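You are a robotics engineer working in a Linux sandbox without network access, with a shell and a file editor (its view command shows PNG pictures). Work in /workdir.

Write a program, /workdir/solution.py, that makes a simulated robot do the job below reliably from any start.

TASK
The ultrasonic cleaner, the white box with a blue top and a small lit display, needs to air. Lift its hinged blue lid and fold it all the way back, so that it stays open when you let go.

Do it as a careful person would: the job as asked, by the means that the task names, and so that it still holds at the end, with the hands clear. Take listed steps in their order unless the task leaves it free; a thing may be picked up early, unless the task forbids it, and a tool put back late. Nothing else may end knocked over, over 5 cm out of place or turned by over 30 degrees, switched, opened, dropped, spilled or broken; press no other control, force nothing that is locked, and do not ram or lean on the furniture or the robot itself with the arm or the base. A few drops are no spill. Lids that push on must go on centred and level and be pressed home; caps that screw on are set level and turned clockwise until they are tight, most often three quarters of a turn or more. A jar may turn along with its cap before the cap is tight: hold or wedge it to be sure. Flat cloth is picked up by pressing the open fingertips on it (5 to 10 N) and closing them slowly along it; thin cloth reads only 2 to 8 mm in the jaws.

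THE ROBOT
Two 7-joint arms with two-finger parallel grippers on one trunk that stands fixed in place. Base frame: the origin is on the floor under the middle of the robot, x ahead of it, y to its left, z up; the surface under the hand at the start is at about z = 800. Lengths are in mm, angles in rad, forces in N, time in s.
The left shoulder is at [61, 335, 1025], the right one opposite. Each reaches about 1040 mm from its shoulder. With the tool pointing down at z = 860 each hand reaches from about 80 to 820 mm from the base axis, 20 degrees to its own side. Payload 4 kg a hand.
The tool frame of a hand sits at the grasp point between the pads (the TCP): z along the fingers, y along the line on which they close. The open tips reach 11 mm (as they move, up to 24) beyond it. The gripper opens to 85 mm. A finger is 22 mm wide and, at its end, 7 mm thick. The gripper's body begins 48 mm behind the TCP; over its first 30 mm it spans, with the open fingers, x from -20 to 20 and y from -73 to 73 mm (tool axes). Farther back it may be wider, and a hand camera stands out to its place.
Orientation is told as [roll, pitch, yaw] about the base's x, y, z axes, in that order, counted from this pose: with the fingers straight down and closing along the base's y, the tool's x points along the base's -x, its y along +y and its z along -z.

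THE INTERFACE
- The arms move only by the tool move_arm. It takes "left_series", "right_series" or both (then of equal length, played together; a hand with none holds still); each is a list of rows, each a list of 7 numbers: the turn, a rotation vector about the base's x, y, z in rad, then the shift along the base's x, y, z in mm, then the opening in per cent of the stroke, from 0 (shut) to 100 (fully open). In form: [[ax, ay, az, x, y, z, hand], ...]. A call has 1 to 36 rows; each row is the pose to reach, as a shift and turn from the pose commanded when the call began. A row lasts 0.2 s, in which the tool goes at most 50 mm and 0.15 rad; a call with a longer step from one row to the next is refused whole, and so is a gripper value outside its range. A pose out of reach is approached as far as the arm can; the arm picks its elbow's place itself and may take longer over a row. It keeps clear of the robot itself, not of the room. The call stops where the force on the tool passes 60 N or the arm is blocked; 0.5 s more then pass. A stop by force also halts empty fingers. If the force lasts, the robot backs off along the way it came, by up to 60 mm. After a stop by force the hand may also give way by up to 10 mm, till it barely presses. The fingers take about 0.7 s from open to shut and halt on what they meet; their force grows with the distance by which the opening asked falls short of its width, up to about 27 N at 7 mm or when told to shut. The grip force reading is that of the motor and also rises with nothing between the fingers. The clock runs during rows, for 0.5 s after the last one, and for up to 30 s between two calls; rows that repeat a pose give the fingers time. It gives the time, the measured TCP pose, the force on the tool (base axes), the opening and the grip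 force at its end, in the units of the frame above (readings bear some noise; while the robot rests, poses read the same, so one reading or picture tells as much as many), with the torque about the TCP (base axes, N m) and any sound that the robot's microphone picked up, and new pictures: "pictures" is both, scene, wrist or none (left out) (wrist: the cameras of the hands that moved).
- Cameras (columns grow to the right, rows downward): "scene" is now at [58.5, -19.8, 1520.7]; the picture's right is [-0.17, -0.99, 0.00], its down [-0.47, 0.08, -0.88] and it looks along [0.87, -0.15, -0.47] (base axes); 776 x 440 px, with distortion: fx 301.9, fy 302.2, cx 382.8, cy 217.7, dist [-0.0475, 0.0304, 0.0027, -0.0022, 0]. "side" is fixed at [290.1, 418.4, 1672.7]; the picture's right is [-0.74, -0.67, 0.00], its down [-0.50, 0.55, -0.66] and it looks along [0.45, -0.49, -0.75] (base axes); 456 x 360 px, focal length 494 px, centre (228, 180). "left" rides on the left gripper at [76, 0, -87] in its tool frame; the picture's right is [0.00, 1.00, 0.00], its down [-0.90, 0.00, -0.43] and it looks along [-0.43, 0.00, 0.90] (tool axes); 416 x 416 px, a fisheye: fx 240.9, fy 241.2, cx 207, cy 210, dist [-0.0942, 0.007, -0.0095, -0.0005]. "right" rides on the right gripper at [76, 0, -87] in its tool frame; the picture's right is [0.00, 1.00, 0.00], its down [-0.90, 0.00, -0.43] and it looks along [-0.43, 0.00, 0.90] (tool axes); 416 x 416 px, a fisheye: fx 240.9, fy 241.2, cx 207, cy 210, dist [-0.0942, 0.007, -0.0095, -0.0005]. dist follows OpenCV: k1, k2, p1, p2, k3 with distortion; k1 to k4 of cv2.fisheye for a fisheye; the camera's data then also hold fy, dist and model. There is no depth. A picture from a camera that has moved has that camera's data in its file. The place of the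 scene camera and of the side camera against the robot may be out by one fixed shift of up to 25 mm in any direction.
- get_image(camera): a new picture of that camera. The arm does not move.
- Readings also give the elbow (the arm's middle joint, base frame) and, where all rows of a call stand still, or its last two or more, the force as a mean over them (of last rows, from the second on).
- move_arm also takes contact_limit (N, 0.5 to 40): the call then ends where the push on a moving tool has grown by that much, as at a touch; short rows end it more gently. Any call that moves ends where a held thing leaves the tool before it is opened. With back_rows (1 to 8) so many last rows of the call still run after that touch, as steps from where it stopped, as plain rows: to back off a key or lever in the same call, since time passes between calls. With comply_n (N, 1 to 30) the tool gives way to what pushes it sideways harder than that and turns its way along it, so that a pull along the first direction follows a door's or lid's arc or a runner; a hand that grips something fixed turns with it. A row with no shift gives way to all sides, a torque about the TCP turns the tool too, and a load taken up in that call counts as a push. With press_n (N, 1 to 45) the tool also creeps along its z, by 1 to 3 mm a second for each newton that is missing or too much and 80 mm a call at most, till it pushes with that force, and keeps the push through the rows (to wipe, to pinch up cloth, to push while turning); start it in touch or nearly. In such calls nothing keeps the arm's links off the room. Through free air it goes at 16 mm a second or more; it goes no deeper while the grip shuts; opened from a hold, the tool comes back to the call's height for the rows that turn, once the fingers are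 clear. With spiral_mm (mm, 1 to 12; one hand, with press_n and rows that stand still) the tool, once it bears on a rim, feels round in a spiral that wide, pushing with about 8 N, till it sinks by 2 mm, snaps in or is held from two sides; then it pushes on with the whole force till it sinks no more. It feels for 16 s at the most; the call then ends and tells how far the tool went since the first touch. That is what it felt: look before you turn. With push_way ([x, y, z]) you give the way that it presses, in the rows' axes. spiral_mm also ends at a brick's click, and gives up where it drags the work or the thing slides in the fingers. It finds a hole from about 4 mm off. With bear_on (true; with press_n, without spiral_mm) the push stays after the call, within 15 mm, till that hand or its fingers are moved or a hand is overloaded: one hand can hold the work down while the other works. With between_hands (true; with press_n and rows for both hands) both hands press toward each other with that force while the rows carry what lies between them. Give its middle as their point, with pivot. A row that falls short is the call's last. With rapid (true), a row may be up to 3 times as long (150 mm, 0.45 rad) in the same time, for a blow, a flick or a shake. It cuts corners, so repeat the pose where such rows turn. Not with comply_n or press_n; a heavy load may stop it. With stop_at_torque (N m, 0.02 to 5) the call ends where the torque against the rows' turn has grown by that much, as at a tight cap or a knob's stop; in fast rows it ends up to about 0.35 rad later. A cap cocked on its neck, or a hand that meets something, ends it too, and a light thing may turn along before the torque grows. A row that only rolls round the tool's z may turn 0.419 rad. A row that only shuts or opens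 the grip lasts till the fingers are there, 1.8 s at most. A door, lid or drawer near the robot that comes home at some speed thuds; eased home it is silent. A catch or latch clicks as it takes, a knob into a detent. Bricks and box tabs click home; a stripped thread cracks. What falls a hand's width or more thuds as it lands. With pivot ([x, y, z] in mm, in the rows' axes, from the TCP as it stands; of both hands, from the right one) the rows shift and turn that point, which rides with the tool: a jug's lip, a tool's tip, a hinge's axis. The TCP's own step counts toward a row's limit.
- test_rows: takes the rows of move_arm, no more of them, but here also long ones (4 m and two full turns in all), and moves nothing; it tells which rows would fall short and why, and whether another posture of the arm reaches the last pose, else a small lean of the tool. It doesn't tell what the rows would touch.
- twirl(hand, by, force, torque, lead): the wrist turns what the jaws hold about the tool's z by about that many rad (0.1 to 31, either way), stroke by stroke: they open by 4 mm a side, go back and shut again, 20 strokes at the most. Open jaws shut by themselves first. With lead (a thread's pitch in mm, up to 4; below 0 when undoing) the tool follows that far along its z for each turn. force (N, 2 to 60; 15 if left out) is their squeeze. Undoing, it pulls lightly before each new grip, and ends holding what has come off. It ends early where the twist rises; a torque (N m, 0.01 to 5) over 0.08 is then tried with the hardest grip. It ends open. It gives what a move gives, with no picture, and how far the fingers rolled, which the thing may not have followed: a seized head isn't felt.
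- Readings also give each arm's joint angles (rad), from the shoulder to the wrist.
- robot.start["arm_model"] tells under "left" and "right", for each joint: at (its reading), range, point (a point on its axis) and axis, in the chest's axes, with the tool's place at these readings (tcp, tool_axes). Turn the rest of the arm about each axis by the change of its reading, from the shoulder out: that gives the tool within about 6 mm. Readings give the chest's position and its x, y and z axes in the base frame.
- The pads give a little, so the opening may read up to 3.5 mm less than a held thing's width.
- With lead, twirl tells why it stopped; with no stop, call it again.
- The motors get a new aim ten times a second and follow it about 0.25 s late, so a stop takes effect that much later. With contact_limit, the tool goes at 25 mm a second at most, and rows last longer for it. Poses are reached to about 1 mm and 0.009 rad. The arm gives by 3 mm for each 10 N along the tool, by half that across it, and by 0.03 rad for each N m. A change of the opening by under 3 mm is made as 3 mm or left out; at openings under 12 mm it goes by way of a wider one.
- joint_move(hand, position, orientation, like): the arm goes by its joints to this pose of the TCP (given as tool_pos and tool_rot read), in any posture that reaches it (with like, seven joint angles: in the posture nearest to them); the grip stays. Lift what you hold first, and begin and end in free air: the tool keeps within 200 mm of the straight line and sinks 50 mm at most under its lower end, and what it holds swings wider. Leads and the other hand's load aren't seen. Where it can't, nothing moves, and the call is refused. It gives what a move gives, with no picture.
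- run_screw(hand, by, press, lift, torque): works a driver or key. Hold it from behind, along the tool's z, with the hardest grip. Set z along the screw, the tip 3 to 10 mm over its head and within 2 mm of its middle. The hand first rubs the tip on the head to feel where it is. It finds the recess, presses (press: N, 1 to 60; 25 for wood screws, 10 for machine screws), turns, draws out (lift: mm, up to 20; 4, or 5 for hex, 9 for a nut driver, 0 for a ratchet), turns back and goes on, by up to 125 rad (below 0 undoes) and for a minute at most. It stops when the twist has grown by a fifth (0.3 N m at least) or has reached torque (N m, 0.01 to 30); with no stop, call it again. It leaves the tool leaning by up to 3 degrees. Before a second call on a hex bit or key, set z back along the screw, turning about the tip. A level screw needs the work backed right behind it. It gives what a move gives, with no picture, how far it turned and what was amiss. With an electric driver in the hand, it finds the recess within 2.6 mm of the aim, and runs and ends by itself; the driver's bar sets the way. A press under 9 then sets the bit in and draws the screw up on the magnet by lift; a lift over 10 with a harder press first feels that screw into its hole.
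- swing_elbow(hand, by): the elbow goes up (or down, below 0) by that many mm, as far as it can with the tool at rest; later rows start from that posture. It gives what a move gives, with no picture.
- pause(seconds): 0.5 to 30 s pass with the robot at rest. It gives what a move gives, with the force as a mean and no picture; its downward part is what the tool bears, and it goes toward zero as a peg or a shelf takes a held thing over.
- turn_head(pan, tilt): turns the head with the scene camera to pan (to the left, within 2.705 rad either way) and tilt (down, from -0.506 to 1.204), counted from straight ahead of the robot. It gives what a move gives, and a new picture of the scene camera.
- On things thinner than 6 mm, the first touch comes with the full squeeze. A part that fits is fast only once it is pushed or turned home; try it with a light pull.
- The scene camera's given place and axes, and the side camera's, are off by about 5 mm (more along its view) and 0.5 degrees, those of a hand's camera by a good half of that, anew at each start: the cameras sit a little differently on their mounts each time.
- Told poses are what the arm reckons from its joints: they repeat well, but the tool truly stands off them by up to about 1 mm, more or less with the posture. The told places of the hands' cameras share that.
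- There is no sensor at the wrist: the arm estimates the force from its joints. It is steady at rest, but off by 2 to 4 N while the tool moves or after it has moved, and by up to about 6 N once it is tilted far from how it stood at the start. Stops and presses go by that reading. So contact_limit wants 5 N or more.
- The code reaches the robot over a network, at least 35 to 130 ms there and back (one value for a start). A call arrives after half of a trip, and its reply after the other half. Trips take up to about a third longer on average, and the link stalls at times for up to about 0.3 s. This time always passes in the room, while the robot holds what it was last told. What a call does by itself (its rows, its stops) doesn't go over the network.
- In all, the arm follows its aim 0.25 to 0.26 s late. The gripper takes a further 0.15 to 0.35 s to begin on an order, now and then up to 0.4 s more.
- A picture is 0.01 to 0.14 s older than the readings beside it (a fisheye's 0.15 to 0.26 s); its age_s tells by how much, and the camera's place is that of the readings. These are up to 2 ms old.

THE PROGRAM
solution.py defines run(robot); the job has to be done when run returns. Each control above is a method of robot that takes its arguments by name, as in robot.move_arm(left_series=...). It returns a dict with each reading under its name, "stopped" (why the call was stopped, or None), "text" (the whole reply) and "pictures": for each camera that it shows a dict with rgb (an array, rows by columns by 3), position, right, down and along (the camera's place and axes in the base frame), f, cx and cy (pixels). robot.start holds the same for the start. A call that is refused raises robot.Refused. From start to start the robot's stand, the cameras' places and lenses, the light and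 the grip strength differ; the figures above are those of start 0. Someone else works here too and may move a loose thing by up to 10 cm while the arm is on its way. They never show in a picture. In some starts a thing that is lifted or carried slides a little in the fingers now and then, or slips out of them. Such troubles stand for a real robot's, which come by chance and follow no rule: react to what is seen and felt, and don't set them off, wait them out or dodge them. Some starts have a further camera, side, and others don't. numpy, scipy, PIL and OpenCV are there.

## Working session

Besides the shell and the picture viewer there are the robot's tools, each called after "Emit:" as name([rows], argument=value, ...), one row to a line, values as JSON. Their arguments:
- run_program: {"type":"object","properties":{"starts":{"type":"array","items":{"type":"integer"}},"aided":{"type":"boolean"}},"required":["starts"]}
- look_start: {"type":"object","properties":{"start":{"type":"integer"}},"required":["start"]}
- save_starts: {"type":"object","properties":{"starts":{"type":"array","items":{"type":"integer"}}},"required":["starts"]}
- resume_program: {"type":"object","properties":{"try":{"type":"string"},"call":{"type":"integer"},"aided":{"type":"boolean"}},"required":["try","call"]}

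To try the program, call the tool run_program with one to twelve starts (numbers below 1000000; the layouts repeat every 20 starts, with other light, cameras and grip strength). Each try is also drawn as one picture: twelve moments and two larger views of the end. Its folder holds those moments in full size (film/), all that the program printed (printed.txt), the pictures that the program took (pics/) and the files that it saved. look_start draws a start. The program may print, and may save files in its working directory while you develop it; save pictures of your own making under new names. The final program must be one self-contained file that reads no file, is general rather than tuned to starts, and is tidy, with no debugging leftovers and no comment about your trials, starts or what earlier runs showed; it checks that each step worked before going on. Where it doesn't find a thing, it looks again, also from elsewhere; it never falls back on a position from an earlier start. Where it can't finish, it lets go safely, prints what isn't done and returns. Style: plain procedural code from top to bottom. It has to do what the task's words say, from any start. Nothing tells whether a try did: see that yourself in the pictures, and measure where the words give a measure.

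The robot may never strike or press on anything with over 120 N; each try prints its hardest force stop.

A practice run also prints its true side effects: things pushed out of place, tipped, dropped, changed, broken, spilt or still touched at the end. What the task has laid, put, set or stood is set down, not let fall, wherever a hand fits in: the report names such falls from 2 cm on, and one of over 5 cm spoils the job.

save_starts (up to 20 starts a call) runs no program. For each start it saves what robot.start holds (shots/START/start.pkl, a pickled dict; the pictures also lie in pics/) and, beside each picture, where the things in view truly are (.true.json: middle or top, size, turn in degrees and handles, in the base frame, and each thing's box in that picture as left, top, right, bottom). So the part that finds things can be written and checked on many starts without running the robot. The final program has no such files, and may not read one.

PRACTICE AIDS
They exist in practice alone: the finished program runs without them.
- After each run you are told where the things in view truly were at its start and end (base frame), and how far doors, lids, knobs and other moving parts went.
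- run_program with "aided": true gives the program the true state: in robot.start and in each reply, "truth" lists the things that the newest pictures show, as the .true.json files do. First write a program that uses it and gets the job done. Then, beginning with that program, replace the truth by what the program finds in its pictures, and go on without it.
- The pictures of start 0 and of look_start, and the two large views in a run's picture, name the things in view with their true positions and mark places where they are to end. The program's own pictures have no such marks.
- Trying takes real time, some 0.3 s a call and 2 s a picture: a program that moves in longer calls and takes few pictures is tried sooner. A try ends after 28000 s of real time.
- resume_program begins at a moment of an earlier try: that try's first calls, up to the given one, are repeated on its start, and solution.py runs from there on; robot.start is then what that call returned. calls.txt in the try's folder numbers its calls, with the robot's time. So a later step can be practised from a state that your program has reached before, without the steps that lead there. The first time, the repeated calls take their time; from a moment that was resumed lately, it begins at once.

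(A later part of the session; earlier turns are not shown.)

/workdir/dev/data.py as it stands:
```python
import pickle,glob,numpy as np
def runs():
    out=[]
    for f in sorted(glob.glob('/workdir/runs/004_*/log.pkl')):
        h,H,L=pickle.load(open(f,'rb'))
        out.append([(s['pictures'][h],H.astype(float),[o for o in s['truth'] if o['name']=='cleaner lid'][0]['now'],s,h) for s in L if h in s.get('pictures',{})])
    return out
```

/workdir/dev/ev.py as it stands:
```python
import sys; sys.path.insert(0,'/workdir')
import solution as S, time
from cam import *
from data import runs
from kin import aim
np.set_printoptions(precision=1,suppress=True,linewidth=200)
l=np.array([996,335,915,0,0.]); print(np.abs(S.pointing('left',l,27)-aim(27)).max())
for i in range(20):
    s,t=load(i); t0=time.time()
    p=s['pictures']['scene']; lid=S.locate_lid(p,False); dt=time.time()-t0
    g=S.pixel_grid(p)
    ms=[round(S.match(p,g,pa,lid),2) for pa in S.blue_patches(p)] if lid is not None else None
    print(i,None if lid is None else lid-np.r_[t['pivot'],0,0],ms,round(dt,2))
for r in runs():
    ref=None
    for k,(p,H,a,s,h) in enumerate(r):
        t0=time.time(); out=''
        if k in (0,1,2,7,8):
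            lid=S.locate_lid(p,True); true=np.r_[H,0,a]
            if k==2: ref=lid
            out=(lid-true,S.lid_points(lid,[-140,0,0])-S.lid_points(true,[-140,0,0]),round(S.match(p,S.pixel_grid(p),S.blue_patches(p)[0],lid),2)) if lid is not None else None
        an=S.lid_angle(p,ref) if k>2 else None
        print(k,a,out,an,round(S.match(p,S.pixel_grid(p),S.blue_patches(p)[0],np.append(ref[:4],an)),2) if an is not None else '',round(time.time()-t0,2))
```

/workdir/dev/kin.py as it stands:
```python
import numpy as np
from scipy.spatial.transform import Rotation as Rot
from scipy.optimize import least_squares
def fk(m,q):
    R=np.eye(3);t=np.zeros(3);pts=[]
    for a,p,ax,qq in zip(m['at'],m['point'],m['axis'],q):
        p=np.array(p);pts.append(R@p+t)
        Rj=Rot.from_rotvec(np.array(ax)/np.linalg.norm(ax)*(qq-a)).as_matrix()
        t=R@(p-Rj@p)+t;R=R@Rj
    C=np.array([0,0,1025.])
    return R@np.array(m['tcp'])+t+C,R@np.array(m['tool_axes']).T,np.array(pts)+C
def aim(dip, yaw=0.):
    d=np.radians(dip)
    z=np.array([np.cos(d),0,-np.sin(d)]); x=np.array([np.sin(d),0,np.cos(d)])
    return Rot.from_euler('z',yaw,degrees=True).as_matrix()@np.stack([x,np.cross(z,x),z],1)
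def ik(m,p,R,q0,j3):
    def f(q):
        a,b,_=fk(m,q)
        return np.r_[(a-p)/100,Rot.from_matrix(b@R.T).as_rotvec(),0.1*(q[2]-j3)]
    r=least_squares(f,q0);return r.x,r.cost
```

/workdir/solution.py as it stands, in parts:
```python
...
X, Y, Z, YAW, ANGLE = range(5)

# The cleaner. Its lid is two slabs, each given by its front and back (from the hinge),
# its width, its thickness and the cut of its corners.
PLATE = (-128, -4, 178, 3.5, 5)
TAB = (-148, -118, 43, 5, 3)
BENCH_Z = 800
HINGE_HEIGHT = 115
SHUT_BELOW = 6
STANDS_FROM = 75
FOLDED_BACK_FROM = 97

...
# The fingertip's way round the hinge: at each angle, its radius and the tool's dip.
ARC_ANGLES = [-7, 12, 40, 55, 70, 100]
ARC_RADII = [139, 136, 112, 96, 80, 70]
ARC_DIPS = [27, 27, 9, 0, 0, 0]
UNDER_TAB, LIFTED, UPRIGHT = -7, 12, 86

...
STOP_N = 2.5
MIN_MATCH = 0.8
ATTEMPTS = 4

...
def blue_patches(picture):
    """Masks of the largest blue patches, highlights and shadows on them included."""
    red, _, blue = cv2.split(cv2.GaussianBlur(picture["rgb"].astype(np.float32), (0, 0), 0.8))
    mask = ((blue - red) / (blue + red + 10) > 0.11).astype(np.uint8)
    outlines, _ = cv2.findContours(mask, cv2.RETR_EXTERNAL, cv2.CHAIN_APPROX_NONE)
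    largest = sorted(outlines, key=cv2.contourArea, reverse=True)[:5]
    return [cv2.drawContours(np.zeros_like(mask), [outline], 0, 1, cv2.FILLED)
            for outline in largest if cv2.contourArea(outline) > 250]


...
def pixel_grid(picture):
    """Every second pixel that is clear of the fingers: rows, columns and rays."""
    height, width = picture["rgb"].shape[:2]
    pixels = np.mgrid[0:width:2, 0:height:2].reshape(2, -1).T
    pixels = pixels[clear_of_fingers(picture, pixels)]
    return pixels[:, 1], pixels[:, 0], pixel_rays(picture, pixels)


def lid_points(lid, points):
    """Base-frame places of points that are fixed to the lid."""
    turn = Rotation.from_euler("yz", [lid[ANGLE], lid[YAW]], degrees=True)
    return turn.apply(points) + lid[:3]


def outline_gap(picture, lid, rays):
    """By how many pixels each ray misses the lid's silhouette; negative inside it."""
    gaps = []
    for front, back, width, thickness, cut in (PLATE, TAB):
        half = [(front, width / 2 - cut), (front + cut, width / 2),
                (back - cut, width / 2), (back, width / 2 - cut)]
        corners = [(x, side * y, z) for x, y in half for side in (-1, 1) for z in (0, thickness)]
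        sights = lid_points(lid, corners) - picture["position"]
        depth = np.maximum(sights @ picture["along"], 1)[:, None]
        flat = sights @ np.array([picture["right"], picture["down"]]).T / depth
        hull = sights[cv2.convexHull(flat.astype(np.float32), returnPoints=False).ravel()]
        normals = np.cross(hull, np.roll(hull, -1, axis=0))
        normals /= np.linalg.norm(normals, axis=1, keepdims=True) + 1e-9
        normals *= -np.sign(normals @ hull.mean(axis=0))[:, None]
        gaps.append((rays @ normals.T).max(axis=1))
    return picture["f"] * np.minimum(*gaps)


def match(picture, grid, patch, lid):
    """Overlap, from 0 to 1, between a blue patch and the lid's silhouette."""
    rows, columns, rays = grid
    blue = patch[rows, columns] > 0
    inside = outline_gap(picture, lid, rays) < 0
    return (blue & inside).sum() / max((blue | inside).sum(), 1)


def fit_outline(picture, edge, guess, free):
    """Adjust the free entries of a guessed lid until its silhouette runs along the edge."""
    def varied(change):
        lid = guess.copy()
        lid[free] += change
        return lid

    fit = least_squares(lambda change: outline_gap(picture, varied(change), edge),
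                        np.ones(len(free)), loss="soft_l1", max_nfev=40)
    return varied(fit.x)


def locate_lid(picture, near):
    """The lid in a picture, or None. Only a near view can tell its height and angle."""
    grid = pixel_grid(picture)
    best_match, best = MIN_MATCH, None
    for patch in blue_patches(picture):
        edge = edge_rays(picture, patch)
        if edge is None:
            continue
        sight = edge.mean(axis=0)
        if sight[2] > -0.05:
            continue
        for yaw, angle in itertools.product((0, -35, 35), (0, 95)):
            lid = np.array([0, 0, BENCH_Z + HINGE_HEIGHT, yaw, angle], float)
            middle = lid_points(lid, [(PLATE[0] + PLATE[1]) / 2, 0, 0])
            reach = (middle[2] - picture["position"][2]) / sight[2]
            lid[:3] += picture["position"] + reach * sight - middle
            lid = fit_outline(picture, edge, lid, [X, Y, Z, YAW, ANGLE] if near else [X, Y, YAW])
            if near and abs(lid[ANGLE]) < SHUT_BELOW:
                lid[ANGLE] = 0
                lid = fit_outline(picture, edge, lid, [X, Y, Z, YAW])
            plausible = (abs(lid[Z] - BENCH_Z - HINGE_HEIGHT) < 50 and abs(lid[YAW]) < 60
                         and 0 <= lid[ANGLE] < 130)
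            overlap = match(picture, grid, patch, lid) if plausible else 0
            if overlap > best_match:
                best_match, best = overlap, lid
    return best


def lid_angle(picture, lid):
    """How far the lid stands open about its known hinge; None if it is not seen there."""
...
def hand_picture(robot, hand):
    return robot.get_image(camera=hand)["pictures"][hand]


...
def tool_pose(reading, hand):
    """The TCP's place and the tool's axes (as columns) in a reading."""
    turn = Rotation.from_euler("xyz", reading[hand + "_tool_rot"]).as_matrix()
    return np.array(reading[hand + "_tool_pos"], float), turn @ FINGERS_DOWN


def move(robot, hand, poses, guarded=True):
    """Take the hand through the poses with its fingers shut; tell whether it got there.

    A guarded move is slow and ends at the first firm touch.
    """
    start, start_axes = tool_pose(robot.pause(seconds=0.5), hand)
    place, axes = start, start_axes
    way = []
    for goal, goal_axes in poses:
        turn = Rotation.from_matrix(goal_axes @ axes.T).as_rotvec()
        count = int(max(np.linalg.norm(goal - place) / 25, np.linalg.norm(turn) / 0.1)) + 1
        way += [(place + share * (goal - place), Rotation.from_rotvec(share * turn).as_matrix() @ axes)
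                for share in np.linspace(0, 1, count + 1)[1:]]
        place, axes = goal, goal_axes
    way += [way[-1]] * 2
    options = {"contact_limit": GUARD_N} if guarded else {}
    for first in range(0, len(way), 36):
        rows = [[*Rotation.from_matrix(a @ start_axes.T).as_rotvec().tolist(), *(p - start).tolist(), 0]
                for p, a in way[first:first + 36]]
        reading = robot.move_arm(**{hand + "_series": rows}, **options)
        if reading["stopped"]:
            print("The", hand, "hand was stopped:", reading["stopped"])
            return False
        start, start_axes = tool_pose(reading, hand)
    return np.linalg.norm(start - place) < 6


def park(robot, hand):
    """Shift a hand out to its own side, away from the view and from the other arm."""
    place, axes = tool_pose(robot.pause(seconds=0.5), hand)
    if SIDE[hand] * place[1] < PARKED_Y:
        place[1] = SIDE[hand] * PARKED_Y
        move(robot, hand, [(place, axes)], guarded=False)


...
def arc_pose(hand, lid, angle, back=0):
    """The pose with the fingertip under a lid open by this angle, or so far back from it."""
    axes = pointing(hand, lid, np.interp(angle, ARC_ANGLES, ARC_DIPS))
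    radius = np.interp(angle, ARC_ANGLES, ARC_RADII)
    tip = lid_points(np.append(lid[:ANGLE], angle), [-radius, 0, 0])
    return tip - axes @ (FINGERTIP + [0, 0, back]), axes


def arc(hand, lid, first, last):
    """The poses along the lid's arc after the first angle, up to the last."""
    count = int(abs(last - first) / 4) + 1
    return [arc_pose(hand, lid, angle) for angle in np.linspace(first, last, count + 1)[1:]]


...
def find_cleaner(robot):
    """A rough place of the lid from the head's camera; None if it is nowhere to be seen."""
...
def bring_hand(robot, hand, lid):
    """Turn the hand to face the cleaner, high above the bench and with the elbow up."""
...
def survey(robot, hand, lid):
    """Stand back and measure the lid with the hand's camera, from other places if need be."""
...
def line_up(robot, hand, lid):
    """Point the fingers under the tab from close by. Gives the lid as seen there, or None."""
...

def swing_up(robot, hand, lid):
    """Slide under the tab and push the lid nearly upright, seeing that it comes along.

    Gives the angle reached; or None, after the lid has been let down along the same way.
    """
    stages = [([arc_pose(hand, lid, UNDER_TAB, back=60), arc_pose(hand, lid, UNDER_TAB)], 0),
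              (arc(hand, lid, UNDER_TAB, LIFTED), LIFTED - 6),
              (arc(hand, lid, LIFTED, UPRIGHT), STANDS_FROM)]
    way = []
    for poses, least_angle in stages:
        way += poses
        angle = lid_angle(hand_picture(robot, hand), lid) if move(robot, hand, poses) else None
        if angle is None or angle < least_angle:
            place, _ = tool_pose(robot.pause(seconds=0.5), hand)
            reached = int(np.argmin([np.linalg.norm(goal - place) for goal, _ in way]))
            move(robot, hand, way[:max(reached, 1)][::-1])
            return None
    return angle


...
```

View /workdir/dev/w.png

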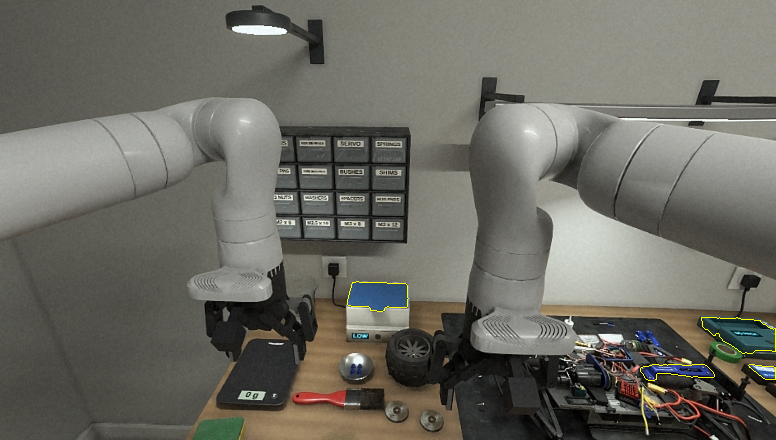

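```bash
cd /workdir; python3 - <<'E'
s=open('solution.py').read()
def rep(a,b):
    global s
    assert s.count(a)==1,(s.count(a),a)
    s=s.replace(a,b)
rep('''# The cleaner. Its lid is two slabs, each given by its front and back (from the hinge),
# its width, its thickness and the cut of its corners.
PLATE = (-128, -4, 178, 3.5, 5)
TAB = (-148, -118, 43, 5, 3)
''','''# The cleaner's parts are slabs, measured from the hinge: front, back, width, bottom, top
# and the cut of the corners.
PLATE = (-128, -4, 178, 0, 3.5, 5)
TAB = (-148, -118, 43, 0, 5, 3)
FRONT_WALL = (-130, -126, 150, -55, -20, 1)
''')
rep("FOLDED_BACK_FROM = 97","FOLDED_BACK_FROM = 98")
rep('''ARC_ANGLES = [-7, 12, 40, 55, 70, 100]
ARC_RADII = [139, 136, 112, 96, 80, 70]''','''ARC_ANGLES = [-6, 12, 40, 55, 70, 100]
ARC_RADII = [137.5, 135, 112, 96, 80, 70]''')
rep("UNDER_TAB, LIFTED, UPRIGHT = -7, 12, 86","UNDER_TAB, LIFTED, UPRIGHT = -6, 12, 86")
rep("MIN_MATCH = 0.8\n","NEAR_MATCH, FAR_MATCH = 0.85, 0.7\n")
rep('''    """Masks of the largest blue patches, highlights and shadows on them included."""
    red, _, blue = cv2.split(''','''    """Masks of the largest blue (not teal) patches, with their highlights and shadows."""
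    red, green, blue = cv2.split(''')
rep('''    return [cv2.drawContours(np.zeros_like(mask), [outline], 0, 1, cv2.FILLED)
            for outline in largest if cv2.contourArea(outline) > 250]
''','''    patches = [cv2.drawContours(np.zeros_like(mask), [outline], 0, 1, cv2.FILLED) > 0
               for outline in largest if cv2.contourArea(outline) > 250]
    return [patch for patch in patches if np.median(green[patch]) < 0.85 * np.median(blue[patch])]
''')
rep('''def outline_gap(picture, lid, rays):
    """By how many pixels each ray misses the lid's silhouette; negative inside it."""
    gaps = []
    for front, back, width, thickness, cut in (PLATE, TAB):''','''def outline_gap(picture, lid, rays, slabs=(PLATE, TAB)):
    """By how many pixels each ray misses the slabs' silhouette; negative inside it."""
    gaps = []
    for front, back, width, bottom, top, cut in slabs:''')
rep("for z in (0, thickness)]","for z in (bottom, top)]")
rep("np.minimum(*gaps)","np.min(gaps, axis=0)")
rep('''    blue = patch[rows, columns] > 0
''','''    blue = patch[rows, columns]
''')
rep('''def fit_outline(''','''def on_white_box(picture, grid, patch, lid):
    """Whether the wall under the lid's front edge is white: colourless and lighter than the lid."""
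    rows, columns, rays = grid
    wall = outline_gap(picture, np.append(lid[:ANGLE], 0), rays, [FRONT_WALL]) < 0
    if not wall.any():
        return False
    colour = np.median(picture["rgb"][rows[wall], columns[wall]], axis=0)
    return colour.min() > 0.65 * colour.max() and colour.mean() > picture["rgb"][patch].mean()


def fit_outline(''')
rep('''    """The lid in a picture, or None. Only a near view can tell its height and angle."""
    grid = pixel_grid(picture)
    best_match, best = MIN_MATCH, None''','''    """The lid in a picture, or None.

    A near view also measures its height and angle; a far one has to show the box as well.
    """
    grid = pixel_grid(picture)
    best_match, best = (NEAR_MATCH if near else FAR_MATCH), None''')
rep('''            if overlap > best_match:
                best_match, best = overlap, lid
''','''            if overlap > best_match and (near or on_white_box(picture, grid, patch, lid)):
                best_match, best = overlap, lid
''')
rep("best_match, best = MIN_MATCH, None","best_match, best = NEAR_MATCH, None")
rep('''        reading = robot.move_arm(**{hand + "_series": rows}, **options)
        if reading["stopped"]:''','''        reading = robot.move_arm(**{hand + "_series": rows}, **options)
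        if reading["stopped"]:''')
i=s.index("def swing_up(")
s=s[:i]+'''def deepened(lid, depth):
    """The lid as to aim at, for the fingers to go deeper under its tab by so much."""
    return np.append(lid_points(np.append(lid[:ANGLE], 0), [depth, 0, 0]), lid[YAW:])


def swing_up(robot, hand, lid, aim):
    """From under the tab, push the lid nearly upright and see that it comes along.

    Gives the angle reached; or None, after the lid has been let down along the same way.
    """
    way = [arc_pose(hand, aim, UNDER_TAB)]
    for first, last, least in ((UNDER_TAB, LIFTED, SHUT_BELOW), (LIFTED, UPRIGHT, STANDS_FROM)):
        poses = arc(hand, aim, first, last)
        way += poses
        angle = lid_angle(hand_picture(robot, hand), lid) if move(robot, hand, poses) else None
        if angle is None or angle < least:
            print("The lid did not come along with the fingers.")
            place, _ = tool_pose(robot.pause(seconds=0.5), hand)
            reached = np.argmin([np.linalg.norm(goal - place) for goal, _ in way])
            move(robot, hand, way[reached::-1])
            return None
    return angle


def ease_to_stop(robot, hand, angle):
    """Push the lid on from this angle, a millimetre (about a degree) at a time, to its stop.

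    The box is light and tips at a few newtons more, so the force is read at rest.
    """
    forward = tool_pose(robot.pause(seconds=0.5), hand)[1][:, 2]
    pushes = []
    for _ in range(int(FOLDED_BACK_FROM + 10 - angle)):
        reading = robot.move_arm(**{hand + "_series": [[0, 0, 0, *forward.tolist(), 0]] * 3})
        pushes.append(-forward @ reading[hand + "_contact_force"])
        at_stop = len(pushes) > 4 and min(pushes[-2:]) > np.median(pushes[:-2]) + STOP_N
        if at_stop or reading["stopped"]:
            return


def draw_back(robot, hand):
    """Take the fingers straight back from the lid, slowly at first."""
    place, axes = tool_pose(robot.pause(seconds=0.5), hand)
    move(robot, hand, [(place - back * axes[:, 2], axes) for back in (2, 5, 10, 20, 140)], guarded=False)


def run(robot):
    # Find the cleaner and bring the nearer hand in front of it.
    lid = find_cleaner(robot)
    if lid is None:
        print("Not done: the cleaner was not found, so its lid is not opened.")
        return
    hand, other = ("left", "right") if lid[Y] > 0 else ("right", "left")
    park(robot, other)
    if not bring_hand(robot, hand, lid):
        print("Not done: the hand cannot get in front of the cleaner, so its lid is not opened.")
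        return
    lid = survey(robot, hand, lid)

    depth = 0
    for _ in range(ATTEMPTS):
        if lid is None:
            break

        # Lift the lid by its tab until it is nearly upright, unless it stands so already.
        angle = None
        if lid[ANGLE] < STANDS_FROM:
            seen = line_up(robot, hand, lid)
            if seen is not None:
                lid, aim = seen, deepened(seen, depth)
                if move(robot, hand, [arc_pose(hand, aim, UNDER_TAB, back) for back in (40, 0)]):
                    angle = swing_up(robot, hand, lid, aim)
                    depth += 4 if angle is None else 0
                else:
                    depth -= 4
        elif move(robot, hand, [arc_pose(hand, lid, min(lid[ANGLE], UPRIGHT), back) for back in (140, 0)]):
            angle = UPRIGHT

        # Fold it back to its stop, let go and measure how it stands.
        if angle is not None:
            ease_to_stop(robot, hand, angle)
        draw_back(robot, hand)
        released = locate_lid(hand_picture(robot, hand), near=True)
        folded_back = released is not None and released[ANGLE] >= FOLDED_BACK_FROM

        # Stand clear and see that it stays open.
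        lid = survey(robot, hand, lid)
        if folded_back and lid is not None and lid[ANGLE] > UPRIGHT:
            print(f"Done: the lid stays open at {released[ANGLE]:.0f} degrees and the hands are clear.")
            return

    if lid is None:
        print("Not done: the hand's camera does not find the lid, so it is not known to be open.")
    else:
        print(f"Not done: the lid stands at about {lid[ANGLE]:.0f} degrees, not all the way back.")
'''
open('solution.py','w').write(s)
E
cd dev; python3 ev.py | sed -e 's/np.float64//g' -e 's/array//g' | awk 'NR<=21 || /None None/ || $1==7'
```

```text
0.0
0 [40.9 12.2  0.  -0.2  0. ] [(0.88), (0.0)] 0.29
1 [34.8 -0.4  0.   0.3  0. ] [(0.94), (0.0)] 0.29
2 [14.  -1.2  0.   0.9  0. ] [(0.95), (0.0), (0.0)] 0.41
3 [23.4 11.8  0.   0.7  0. ] [(0.92), (0.0), (0.0)] 0.46
4 [ 50.6 -12.5   0.   -0.3   0. ] [(0.88), (0.0)] 0.28
5 [43.  15.7  0.  -0.3  0. ] [(0.88), (0.0)] 0.3
6 [55.1 12.5  0.   0.1  0. ] [(0.88), (0.0), (0.0)] 0.46
7 [22.9 -1.4  0.   0.6  0. ] [(0.96), (0.0)] 0.31
8 [54.5 10.8  0.  -0.   0. ] [(0.9), (0.0)] 0.3
9 [-10.8   1.5   0.    0.4   0. ] [(0.97), (0.0)] 0.28
10 [45.5 -6.1  0.  -0.5  0. ] [(0.91), (0.0)] 0.32
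11 [29.9  6.8  0.  -0.4  0. ] [(0.92), (0.0)] 0.26
12 [ 34.  -18.2   0.   -0.5   0. ] [(0.96)] 0.13
13 [28.  20.6  0.   1.2  0. ] [(0.93), (0.0)] 0.3
14 [38.   3.3  0.   0.7  0. ] [(0.91), (0.0), (0.0)] 0.42
15 [ 25.6 -14.8   0.   -0.1   0. ] [(0.93)] 0.14
16 [68.1 14.1  0.  -0.   0. ] [(0.9), (0.0)] 0.29
17 [40.  13.2  0.  -0.2  0. ] [(0.92), (0.0)] 0.32
18 [ 25.2 -13.2   0.   -0.2   0. ] [(0.94), (0.0), (0.0)] 0.51
19 [27.6 10.3  0.  -0.7  0. ] [(0.89), (0.0), (0.0)] 0.5
7 99.9 (([-2.6, -1.2,  2.4,  0.3,  0.2]), ([-2.1, -1.1,  2.4]), (1.0)) 100 0.99 0.68
7 100.0 (([-3. ,  4.4,  4. ,  0.5,  0.3]), ([-2.3,  4.7,  3.9]), (0.99)) 101 0.98 0.62
7 99.9 (([ 0.2, -2.3, -2.6,  0.8, -0.3]), ([-0.6, -2. , -2.5]), (0.99)) 100 0.99 0.6
7 99.7 (([-2.3,  0.3,  1.2, -0.2, -0.7]), ([-4. ,  0.2,  1.4]), (0.99)) 99 0.98 0.67
7 99.8 (([ 4. ,  3.1,  0.2,  0.3, -0.3]), ([3.4, 3.2, 0.3]), (0.99)) 98 0.98 0.65
7 99.8 (([-0.6,  0.9,  2.3,  0.2, -0.2]), ([-1.1,  1. ,  2.4]), (0.99)) 100 0.99 0.67
7 99.8 (([-7.5, -0.8,  1.3,  0.8,  0.2]), ([-6.9, -0.5,  1.2]), (0.99)) 101 0.97 0.66
7 99.9 (([-0.3, -1.7, -2.2,  0. , -0.3]), ([-0.9, -1.7, -2.1]), (0.99)) 100 0.98 0.57
```

Emit:
run_program(starts=[10,11,12,13])

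```text
start 10: the program ran to its end; ended at 66 s after 41 calls; force stops 0; side effects: none; picture: runs/005_start10/film.png
truly, at the start (base frame, mm): cleaner lid middle [926.0, -100.0, 917.0], turned to -0.0 degrees (shut 0.0, open 100.0); sponge middle [530.0, 220.0, 816.0]; kitchen scale tare button middle [634.0, 135.0, 819.0], slid to -0.0 (shut 0.0, open 2.0)
truly, at the end (base frame, mm): cleaner lid middle [1010.0, -100.0, 983.0], turned to 100.0 degrees (shut 0.0, open 100.0); truck wheel middle [755.0, -200.0, 843.0], turned -90.0 degrees; wheel nut middle [731.0, -59.0, 808.0], turned -90.0 degrees; wheel nut middle [749.0, -59.0, 808.0], turned -90.0 degrees; steel parts dish middle [740.0, -50.0, 810.0], turned -90.0 degrees; wheel nut middle [731.0, -41.0, 808.0], turned -90.0 degrees; wheel nut middle [749.0, -41.0, 808.0], turned -90.0 degrees; paint brush middle [645.0, -20.0, 808.0], turned -88.0 degrees; spare 58-tooth spur gear middle [620.0, -160.0, 804.0], turned -90.0 degrees; cleaner start key middle [848.0, -102.0, 824.0], slid to -0.0 (shut 0.0, open 2.0); spare 56-tooth spur gear middle [600.0, -240.0, 804.0], turned -90.0 degrees; ultrasonic cleaner middle [922.0, -100.0, 856.0], turned -90.0 degrees; bottom right small parts cabinet drawer middle [985.0, -126.0, 1129.0], slid to 0.0 (shut 0.0, open 125.0); bottom third small parts cabinet drawer middle [985.0, -29.0, 1129.0], slid to 0.0 (shut 0.0, open 125.0); kitchen scale tare button middle [634.0, 135.0, 819.0], slid to -0.0 (shut 0.0, open 2.0); third right small parts cabinet drawer middle [985.0, -126.0, 1202.0], slid to 0.0 (shut 0.0, open 125.0)
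truly, parts that move: cleaner lid turns from 0 (shut) to 100 (open) degrees: -0 at the start, -0 to 100 on the way, 100 at the end; kitchen scale tare button slides from 0 (shut) to 2 (open) mm: -0 at the start, -0 to -0 on the way, -0 at the end; bottom right small parts cabinet drawer slides from 0 (shut) to 125 (open) mm: 0 at the start, 0 to 0 on the way, 0 at the end; bottom third small parts cabinet drawer slides from 0 (shut) to 125 (open) mm: 0 at the start, 0 to 0 on the way, 0 at the end; third right small parts cabinet drawer slides from 0 (shut) to 125 (open) mm: 0 at the start, 0 to 0 on the way, 0 at the end; third third small parts cabinet drawer slides from 0 (shut) to 125 (open) mm: 0 at the start, 0 to 0 on the way, 0 at the end; cleaner start key slides from 0 (shut) to 2 (open) mm: -0 at the start, -0 to -0 on the way, -0 at the end; second right small parts cabinet drawer slides from 0 (shut) to 125 (open) mm: 0 at the start, 0 to 0 on the way, 0 at the end
Done: the lid stays open at 100 degrees and the hands are clear.

start 11: the program ran to its end; ended at 74 s after 45 calls; force stops 0; side effects: none; picture: runs/005_start11/film.png
truly, at the start (base frame, mm): cleaner lid middle [926.0, 100.0, 917.0], turned to -0.0 degrees (shut 0.0, open 100.0); rear right wheel hub middle [513.0, -284.0, 854.0], turned to 0.0 degrees (shut 0.0, open 360.0); sponge middle [530.0, 420.0, 816.0]; spare 56-tooth spur gear middle [600.0, -40.0, 804.0], turned -90.0 degrees; kitchen scale tare button middle [634.0, 335.0, 819.0], slid to -0.0 (shut 0.0, open 2.0); paint brush middle [645.0, 180.0, 808.0], turned -88.0 degrees
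truly, at the end (base frame, mm): cleaner lid middle [1010.0, 100.0, 983.0], turned to 100.0 degrees (shut 0.0, open 100.0); truck wheel middle [755.0, 0.0, 843.0], turned -90.0 degrees; steel parts dish middle [740.0, 150.0, 810.0], turned -90.0 degrees; paint brush middle [645.0, 180.0, 808.0], turned -88.0 degrees; spare 58-tooth spur gear middle [620.0, 40.0, 804.0], turned -90.0 degrees; spare 56-tooth spur gear middle [600.0, -40.0, 804.0], turned -90.0 degrees; M3 x 12 screw middle [967.0, 87.0, 1119.0], turned -90.0 degrees; ultrasonic cleaner middle [922.0, 100.0, 856.0], turned -90.0 degrees; M3 x 8 screw middle [967.0, 184.0, 1117.0], turned -90.0 degrees; bottom right small parts cabinet drawer middle [985.0, 74.0, 1129.0], slid to 0.0 (shut 0.0, open 125.0); kitchen scale tare button middle [634.0, 335.0, 819.0], slid to -0.0 (shut 0.0, open 2.0); bottom third small parts cabinet drawer middle [985.0, 171.0, 1129.0], slid to 0.0 (shut 0.0, open 125.0); rear right wheel hub middle [513.0, -284.0, 854.0], turned to 0.0 degrees (shut 0.0, open 360.0); M2.5 x 10 screw middle [967.0, 281.0, 1118.0], turned -90.0 degrees; third right small parts cabinet drawer middle [985.0, 74.0, 1202.0], slid to 0.0 (shut 0.0, open 125.0); 12 mm socket screw middle [648.0, -162.0, 804.0], turned -90.0 degrees
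truly, parts that move: cleaner lid turns from 0 (shut) to 100 (open) degrees: -0 at the start, -0 to 100 on the way, 100 at the end; rear right wheel hub turns from 0 (shut) to 360 (open) degrees: 0 at the start, 0 to 0 on the way, 0 at the end; kitchen scale tare button slides from 0 (shut) to 2 (open) mm: -0 at the start, -0 to -0 on the way, -0 at the end; spur gear turns from 0 (shut) to 360 (open) degrees: 0 at the start, 0 to 0 on the way, 0 at the end; bottom right small parts cabinet drawer slides from 0 (shut) to 125 (open) mm: 0 at the start, 0 to 0 on the way, 0 at the end; bottom third small parts cabinet drawer slides from 0 (shut) to 125 (open) mm: 0 at the start, 0 to 0 on the way, 0 at the end; third right small parts cabinet drawer slides from 0 (shut) to 125 (open) mm: 0 at the start, 0 to 0 on the way, 0 at the end; third third small parts cabinet drawer slides from 0 (shut) to 125 (open) mm: 0 at the start, 0 to 0 on the way, 0 at the end
Done: the lid stays open at 98 degrees and the hands are clear.

start 12: the program ran to its end; ended at 70 s after 45 calls; force stops 0; side effects: none; picture: runs/005_start12/film.png
truly, at the start (base frame, mm): cleaner lid middle [926.0, 50.0, 917.0], turned to -0.0 degrees (shut 0.0, open 100.0); sponge middle [530.0, 370.0, 816.0]; kitchen scale tare button middle [634.0, 285.0, 819.0], slid to -0.0 (shut 0.0, open 2.0); paint brush middle [645.0, 130.0, 808.0], turned -88.0 degrees; rear right wheel hub middle [513.0, -334.0, 854.0], turned to 0.0 degrees (shut 0.0, open 360.0)
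truly, at the end (base frame, mm): cleaner lid middle [1010.0, 50.0, 983.0], turned to 100.0 degrees (shut 0.0, open 100.0); truck wheel middle [755.0, -50.0, 843.0], turned -90.0 degrees; wheel nut middle [731.0, 91.0, 808.0], turned -90.0 degrees; wheel nut middle [749.0, 91.0, 808.0], turned -90.0 degrees; wheel nut middle [731.0, 109.0, 808.0], turned -90.0 degrees; steel parts dish middle [740.0, 100.0, 810.0], turned -90.0 degrees; wheel nut middle [749.0, 109.0, 808.0], turned -90.0 degrees; paint brush middle [645.0, 130.0, 808.0], turned -88.0 degrees; spare 58-tooth spur gear middle [620.0, -10.0, 804.0], turned -90.0 degrees; cleaner start key middle [849.0, 48.0, 824.0], slid to -0.0 (shut 0.0, open 2.0); spare 56-tooth spur gear middle [600.0, -90.0, 804.0], turned -90.0 degrees; M3 x 12 screw middle [967.0, 37.0, 1119.0], turned -90.0 degrees; ultrasonic cleaner middle [922.0, 50.0, 856.0], turned -90.0 degrees; bottom right small parts cabinet drawer middle [985.0, 24.0, 1129.0], slid to 0.0 (shut 0.0, open 125.0); bottom third small parts cabinet drawer middle [985.0, 121.0, 1129.0], slid to 0.0 (shut 0.0, open 125.0); kitchen scale tare button middle [634.0, 285.0, 819.0], slid to -0.0 (shut 0.0, open 2.0)
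truly, parts that move: cleaner lid turns from 0 (shut) to 100 (open) degrees: -0 at the start, -0 to 100 on the way, 100 at the end; kitchen scale tare button slides from 0 (shut) to 2 (open) mm: -0 at the start, -0 to -0 on the way, -0 at the end; rear right wheel hub turns from 0 (shut) to 360 (open) degrees: 0 at the start, 0 to 0 on the way, 0 at the end; bottom right small parts cabinet drawer slides from 0 (shut) to 125 (open) mm: 0 at the start, 0 to 0 on the way, 0 at the end; bottom third small parts cabinet drawer slides from 0 (shut) to 125 (open) mm: 0 at the start, 0 to 0 on the way, 0 at the end; third right small parts cabinet drawer slides from 0 (shut) to 125 (open) mm: 0 at the start, 0 to 0 on the way, 0 at the end; cleaner start key slides from 0 (shut) to 2 (open) mm: -0 at the start, -0 to -0 on the way, -0 at the end; third third small parts cabinet drawer slides from 0 (shut) to 125 (open) mm: 0 at the start, 0 to 0 on the way, 0 at the end
Done: the lid stays open at 98 degrees and the hands are clear.

start 13: the program ran to its end; ended at 70 s after 43 calls; force stops 0; side effects: none; picture: runs/005_start13/film.png
truly, at the start (base frame, mm): cleaner lid middle [926.0, -100.0, 917.0], turned to -0.0 degrees (shut 0.0, open 100.0); sponge middle [530.0, 220.0, 816.0]; kitchen scale tare button middle [634.0, 135.0, 819.0], slid to -0.0 (shut 0.0, open 2.0)
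truly, at the end (base frame, mm): cleaner lid middle [1010.0, -100.0, 983.0], turned to 100.0 degrees (shut 0.0, open 100.0); truck wheel middle [755.0, -200.0, 843.0], turned -90.0 degrees; wheel nut middle [731.0, -59.0, 808.0], turned -90.0 degrees; wheel nut middle [749.0, -59.0, 808.0], turned -90.0 degrees; wheel nut middle [731.0, -41.0, 808.0], turned -90.0 degrees; steel parts dish middle [740.0, -50.0, 810.0], turned -90.0 degrees; wheel nut middle [749.0, -41.0, 808.0], turned -90.0 degrees; paint brush middle [645.0, -20.0, 808.0], turned -88.0 degrees; spare 58-tooth spur gear middle [620.0, -160.0, 804.0], turned -90.0 degrees; cleaner start key middle [849.0, -102.0, 824.0], slid to -0.0 (shut 0.0, open 2.0); spare 56-tooth spur gear middle [600.0, -240.0, 804.0], turned -90.0 degrees; M3 x 12 screw middle [966.0, -113.0, 1119.0], turned -90.0 degrees; ultrasonic cleaner middle [922.0, -100.0, 856.0], turned -90.0 degrees; bottom right small parts cabinet drawer middle [985.0, -126.0, 1129.0], slid to 0.0 (shut 0.0, open 125.0); bottom third small parts cabinet drawer middle [985.0, -29.0, 1129.0], slid to 0.0 (shut 0.0, open 125.0); kitchen scale tare button middle [634.0, 135.0, 819.0], slid to -0.0 (shut 0.0, open 2.0)
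truly, parts that move: cleaner lid turns from 0 (shut) to 100 (open) degrees: -0 at the start, -0 to 100 on the way, 100 at the end; kitchen scale tare button slides from 0 (shut) to 2 (open) mm: -0 at the start, -0 to -0 on the way, -0 at the end; bottom right small parts cabinet drawer slides from 0 (shut) to 125 (open) mm: 0 at the start, 0 to 0 on the way, 0 at the end; bottom third small parts cabinet drawer slides from 0 (shut) to 125 (open) mm: 0 at the start, 0 to 0 on the way, 0 at the end; third right small parts cabinet drawer slides from 0 (shut) to 125 (open) mm: 0 at the start, 0 to 0 on the way, 0 at the end; third third small parts cabinet drawer slides from 0 (shut) to 125 (open) mm: 0 at the start, 0 to 0 on the way, 0 at the end; cleaner start key slides from 0 (shut) to 2 (open) mm: -0 at the start, -0 to -0 on the way, -0 at the end; bottom second small parts cabinet drawer slides from 0 (shut) to 125 (open) mm: 0 at the start, 0 to 0 on the way, 0 at the end
Done: the lid stays open at 100 degrees and the hands are clear.
```

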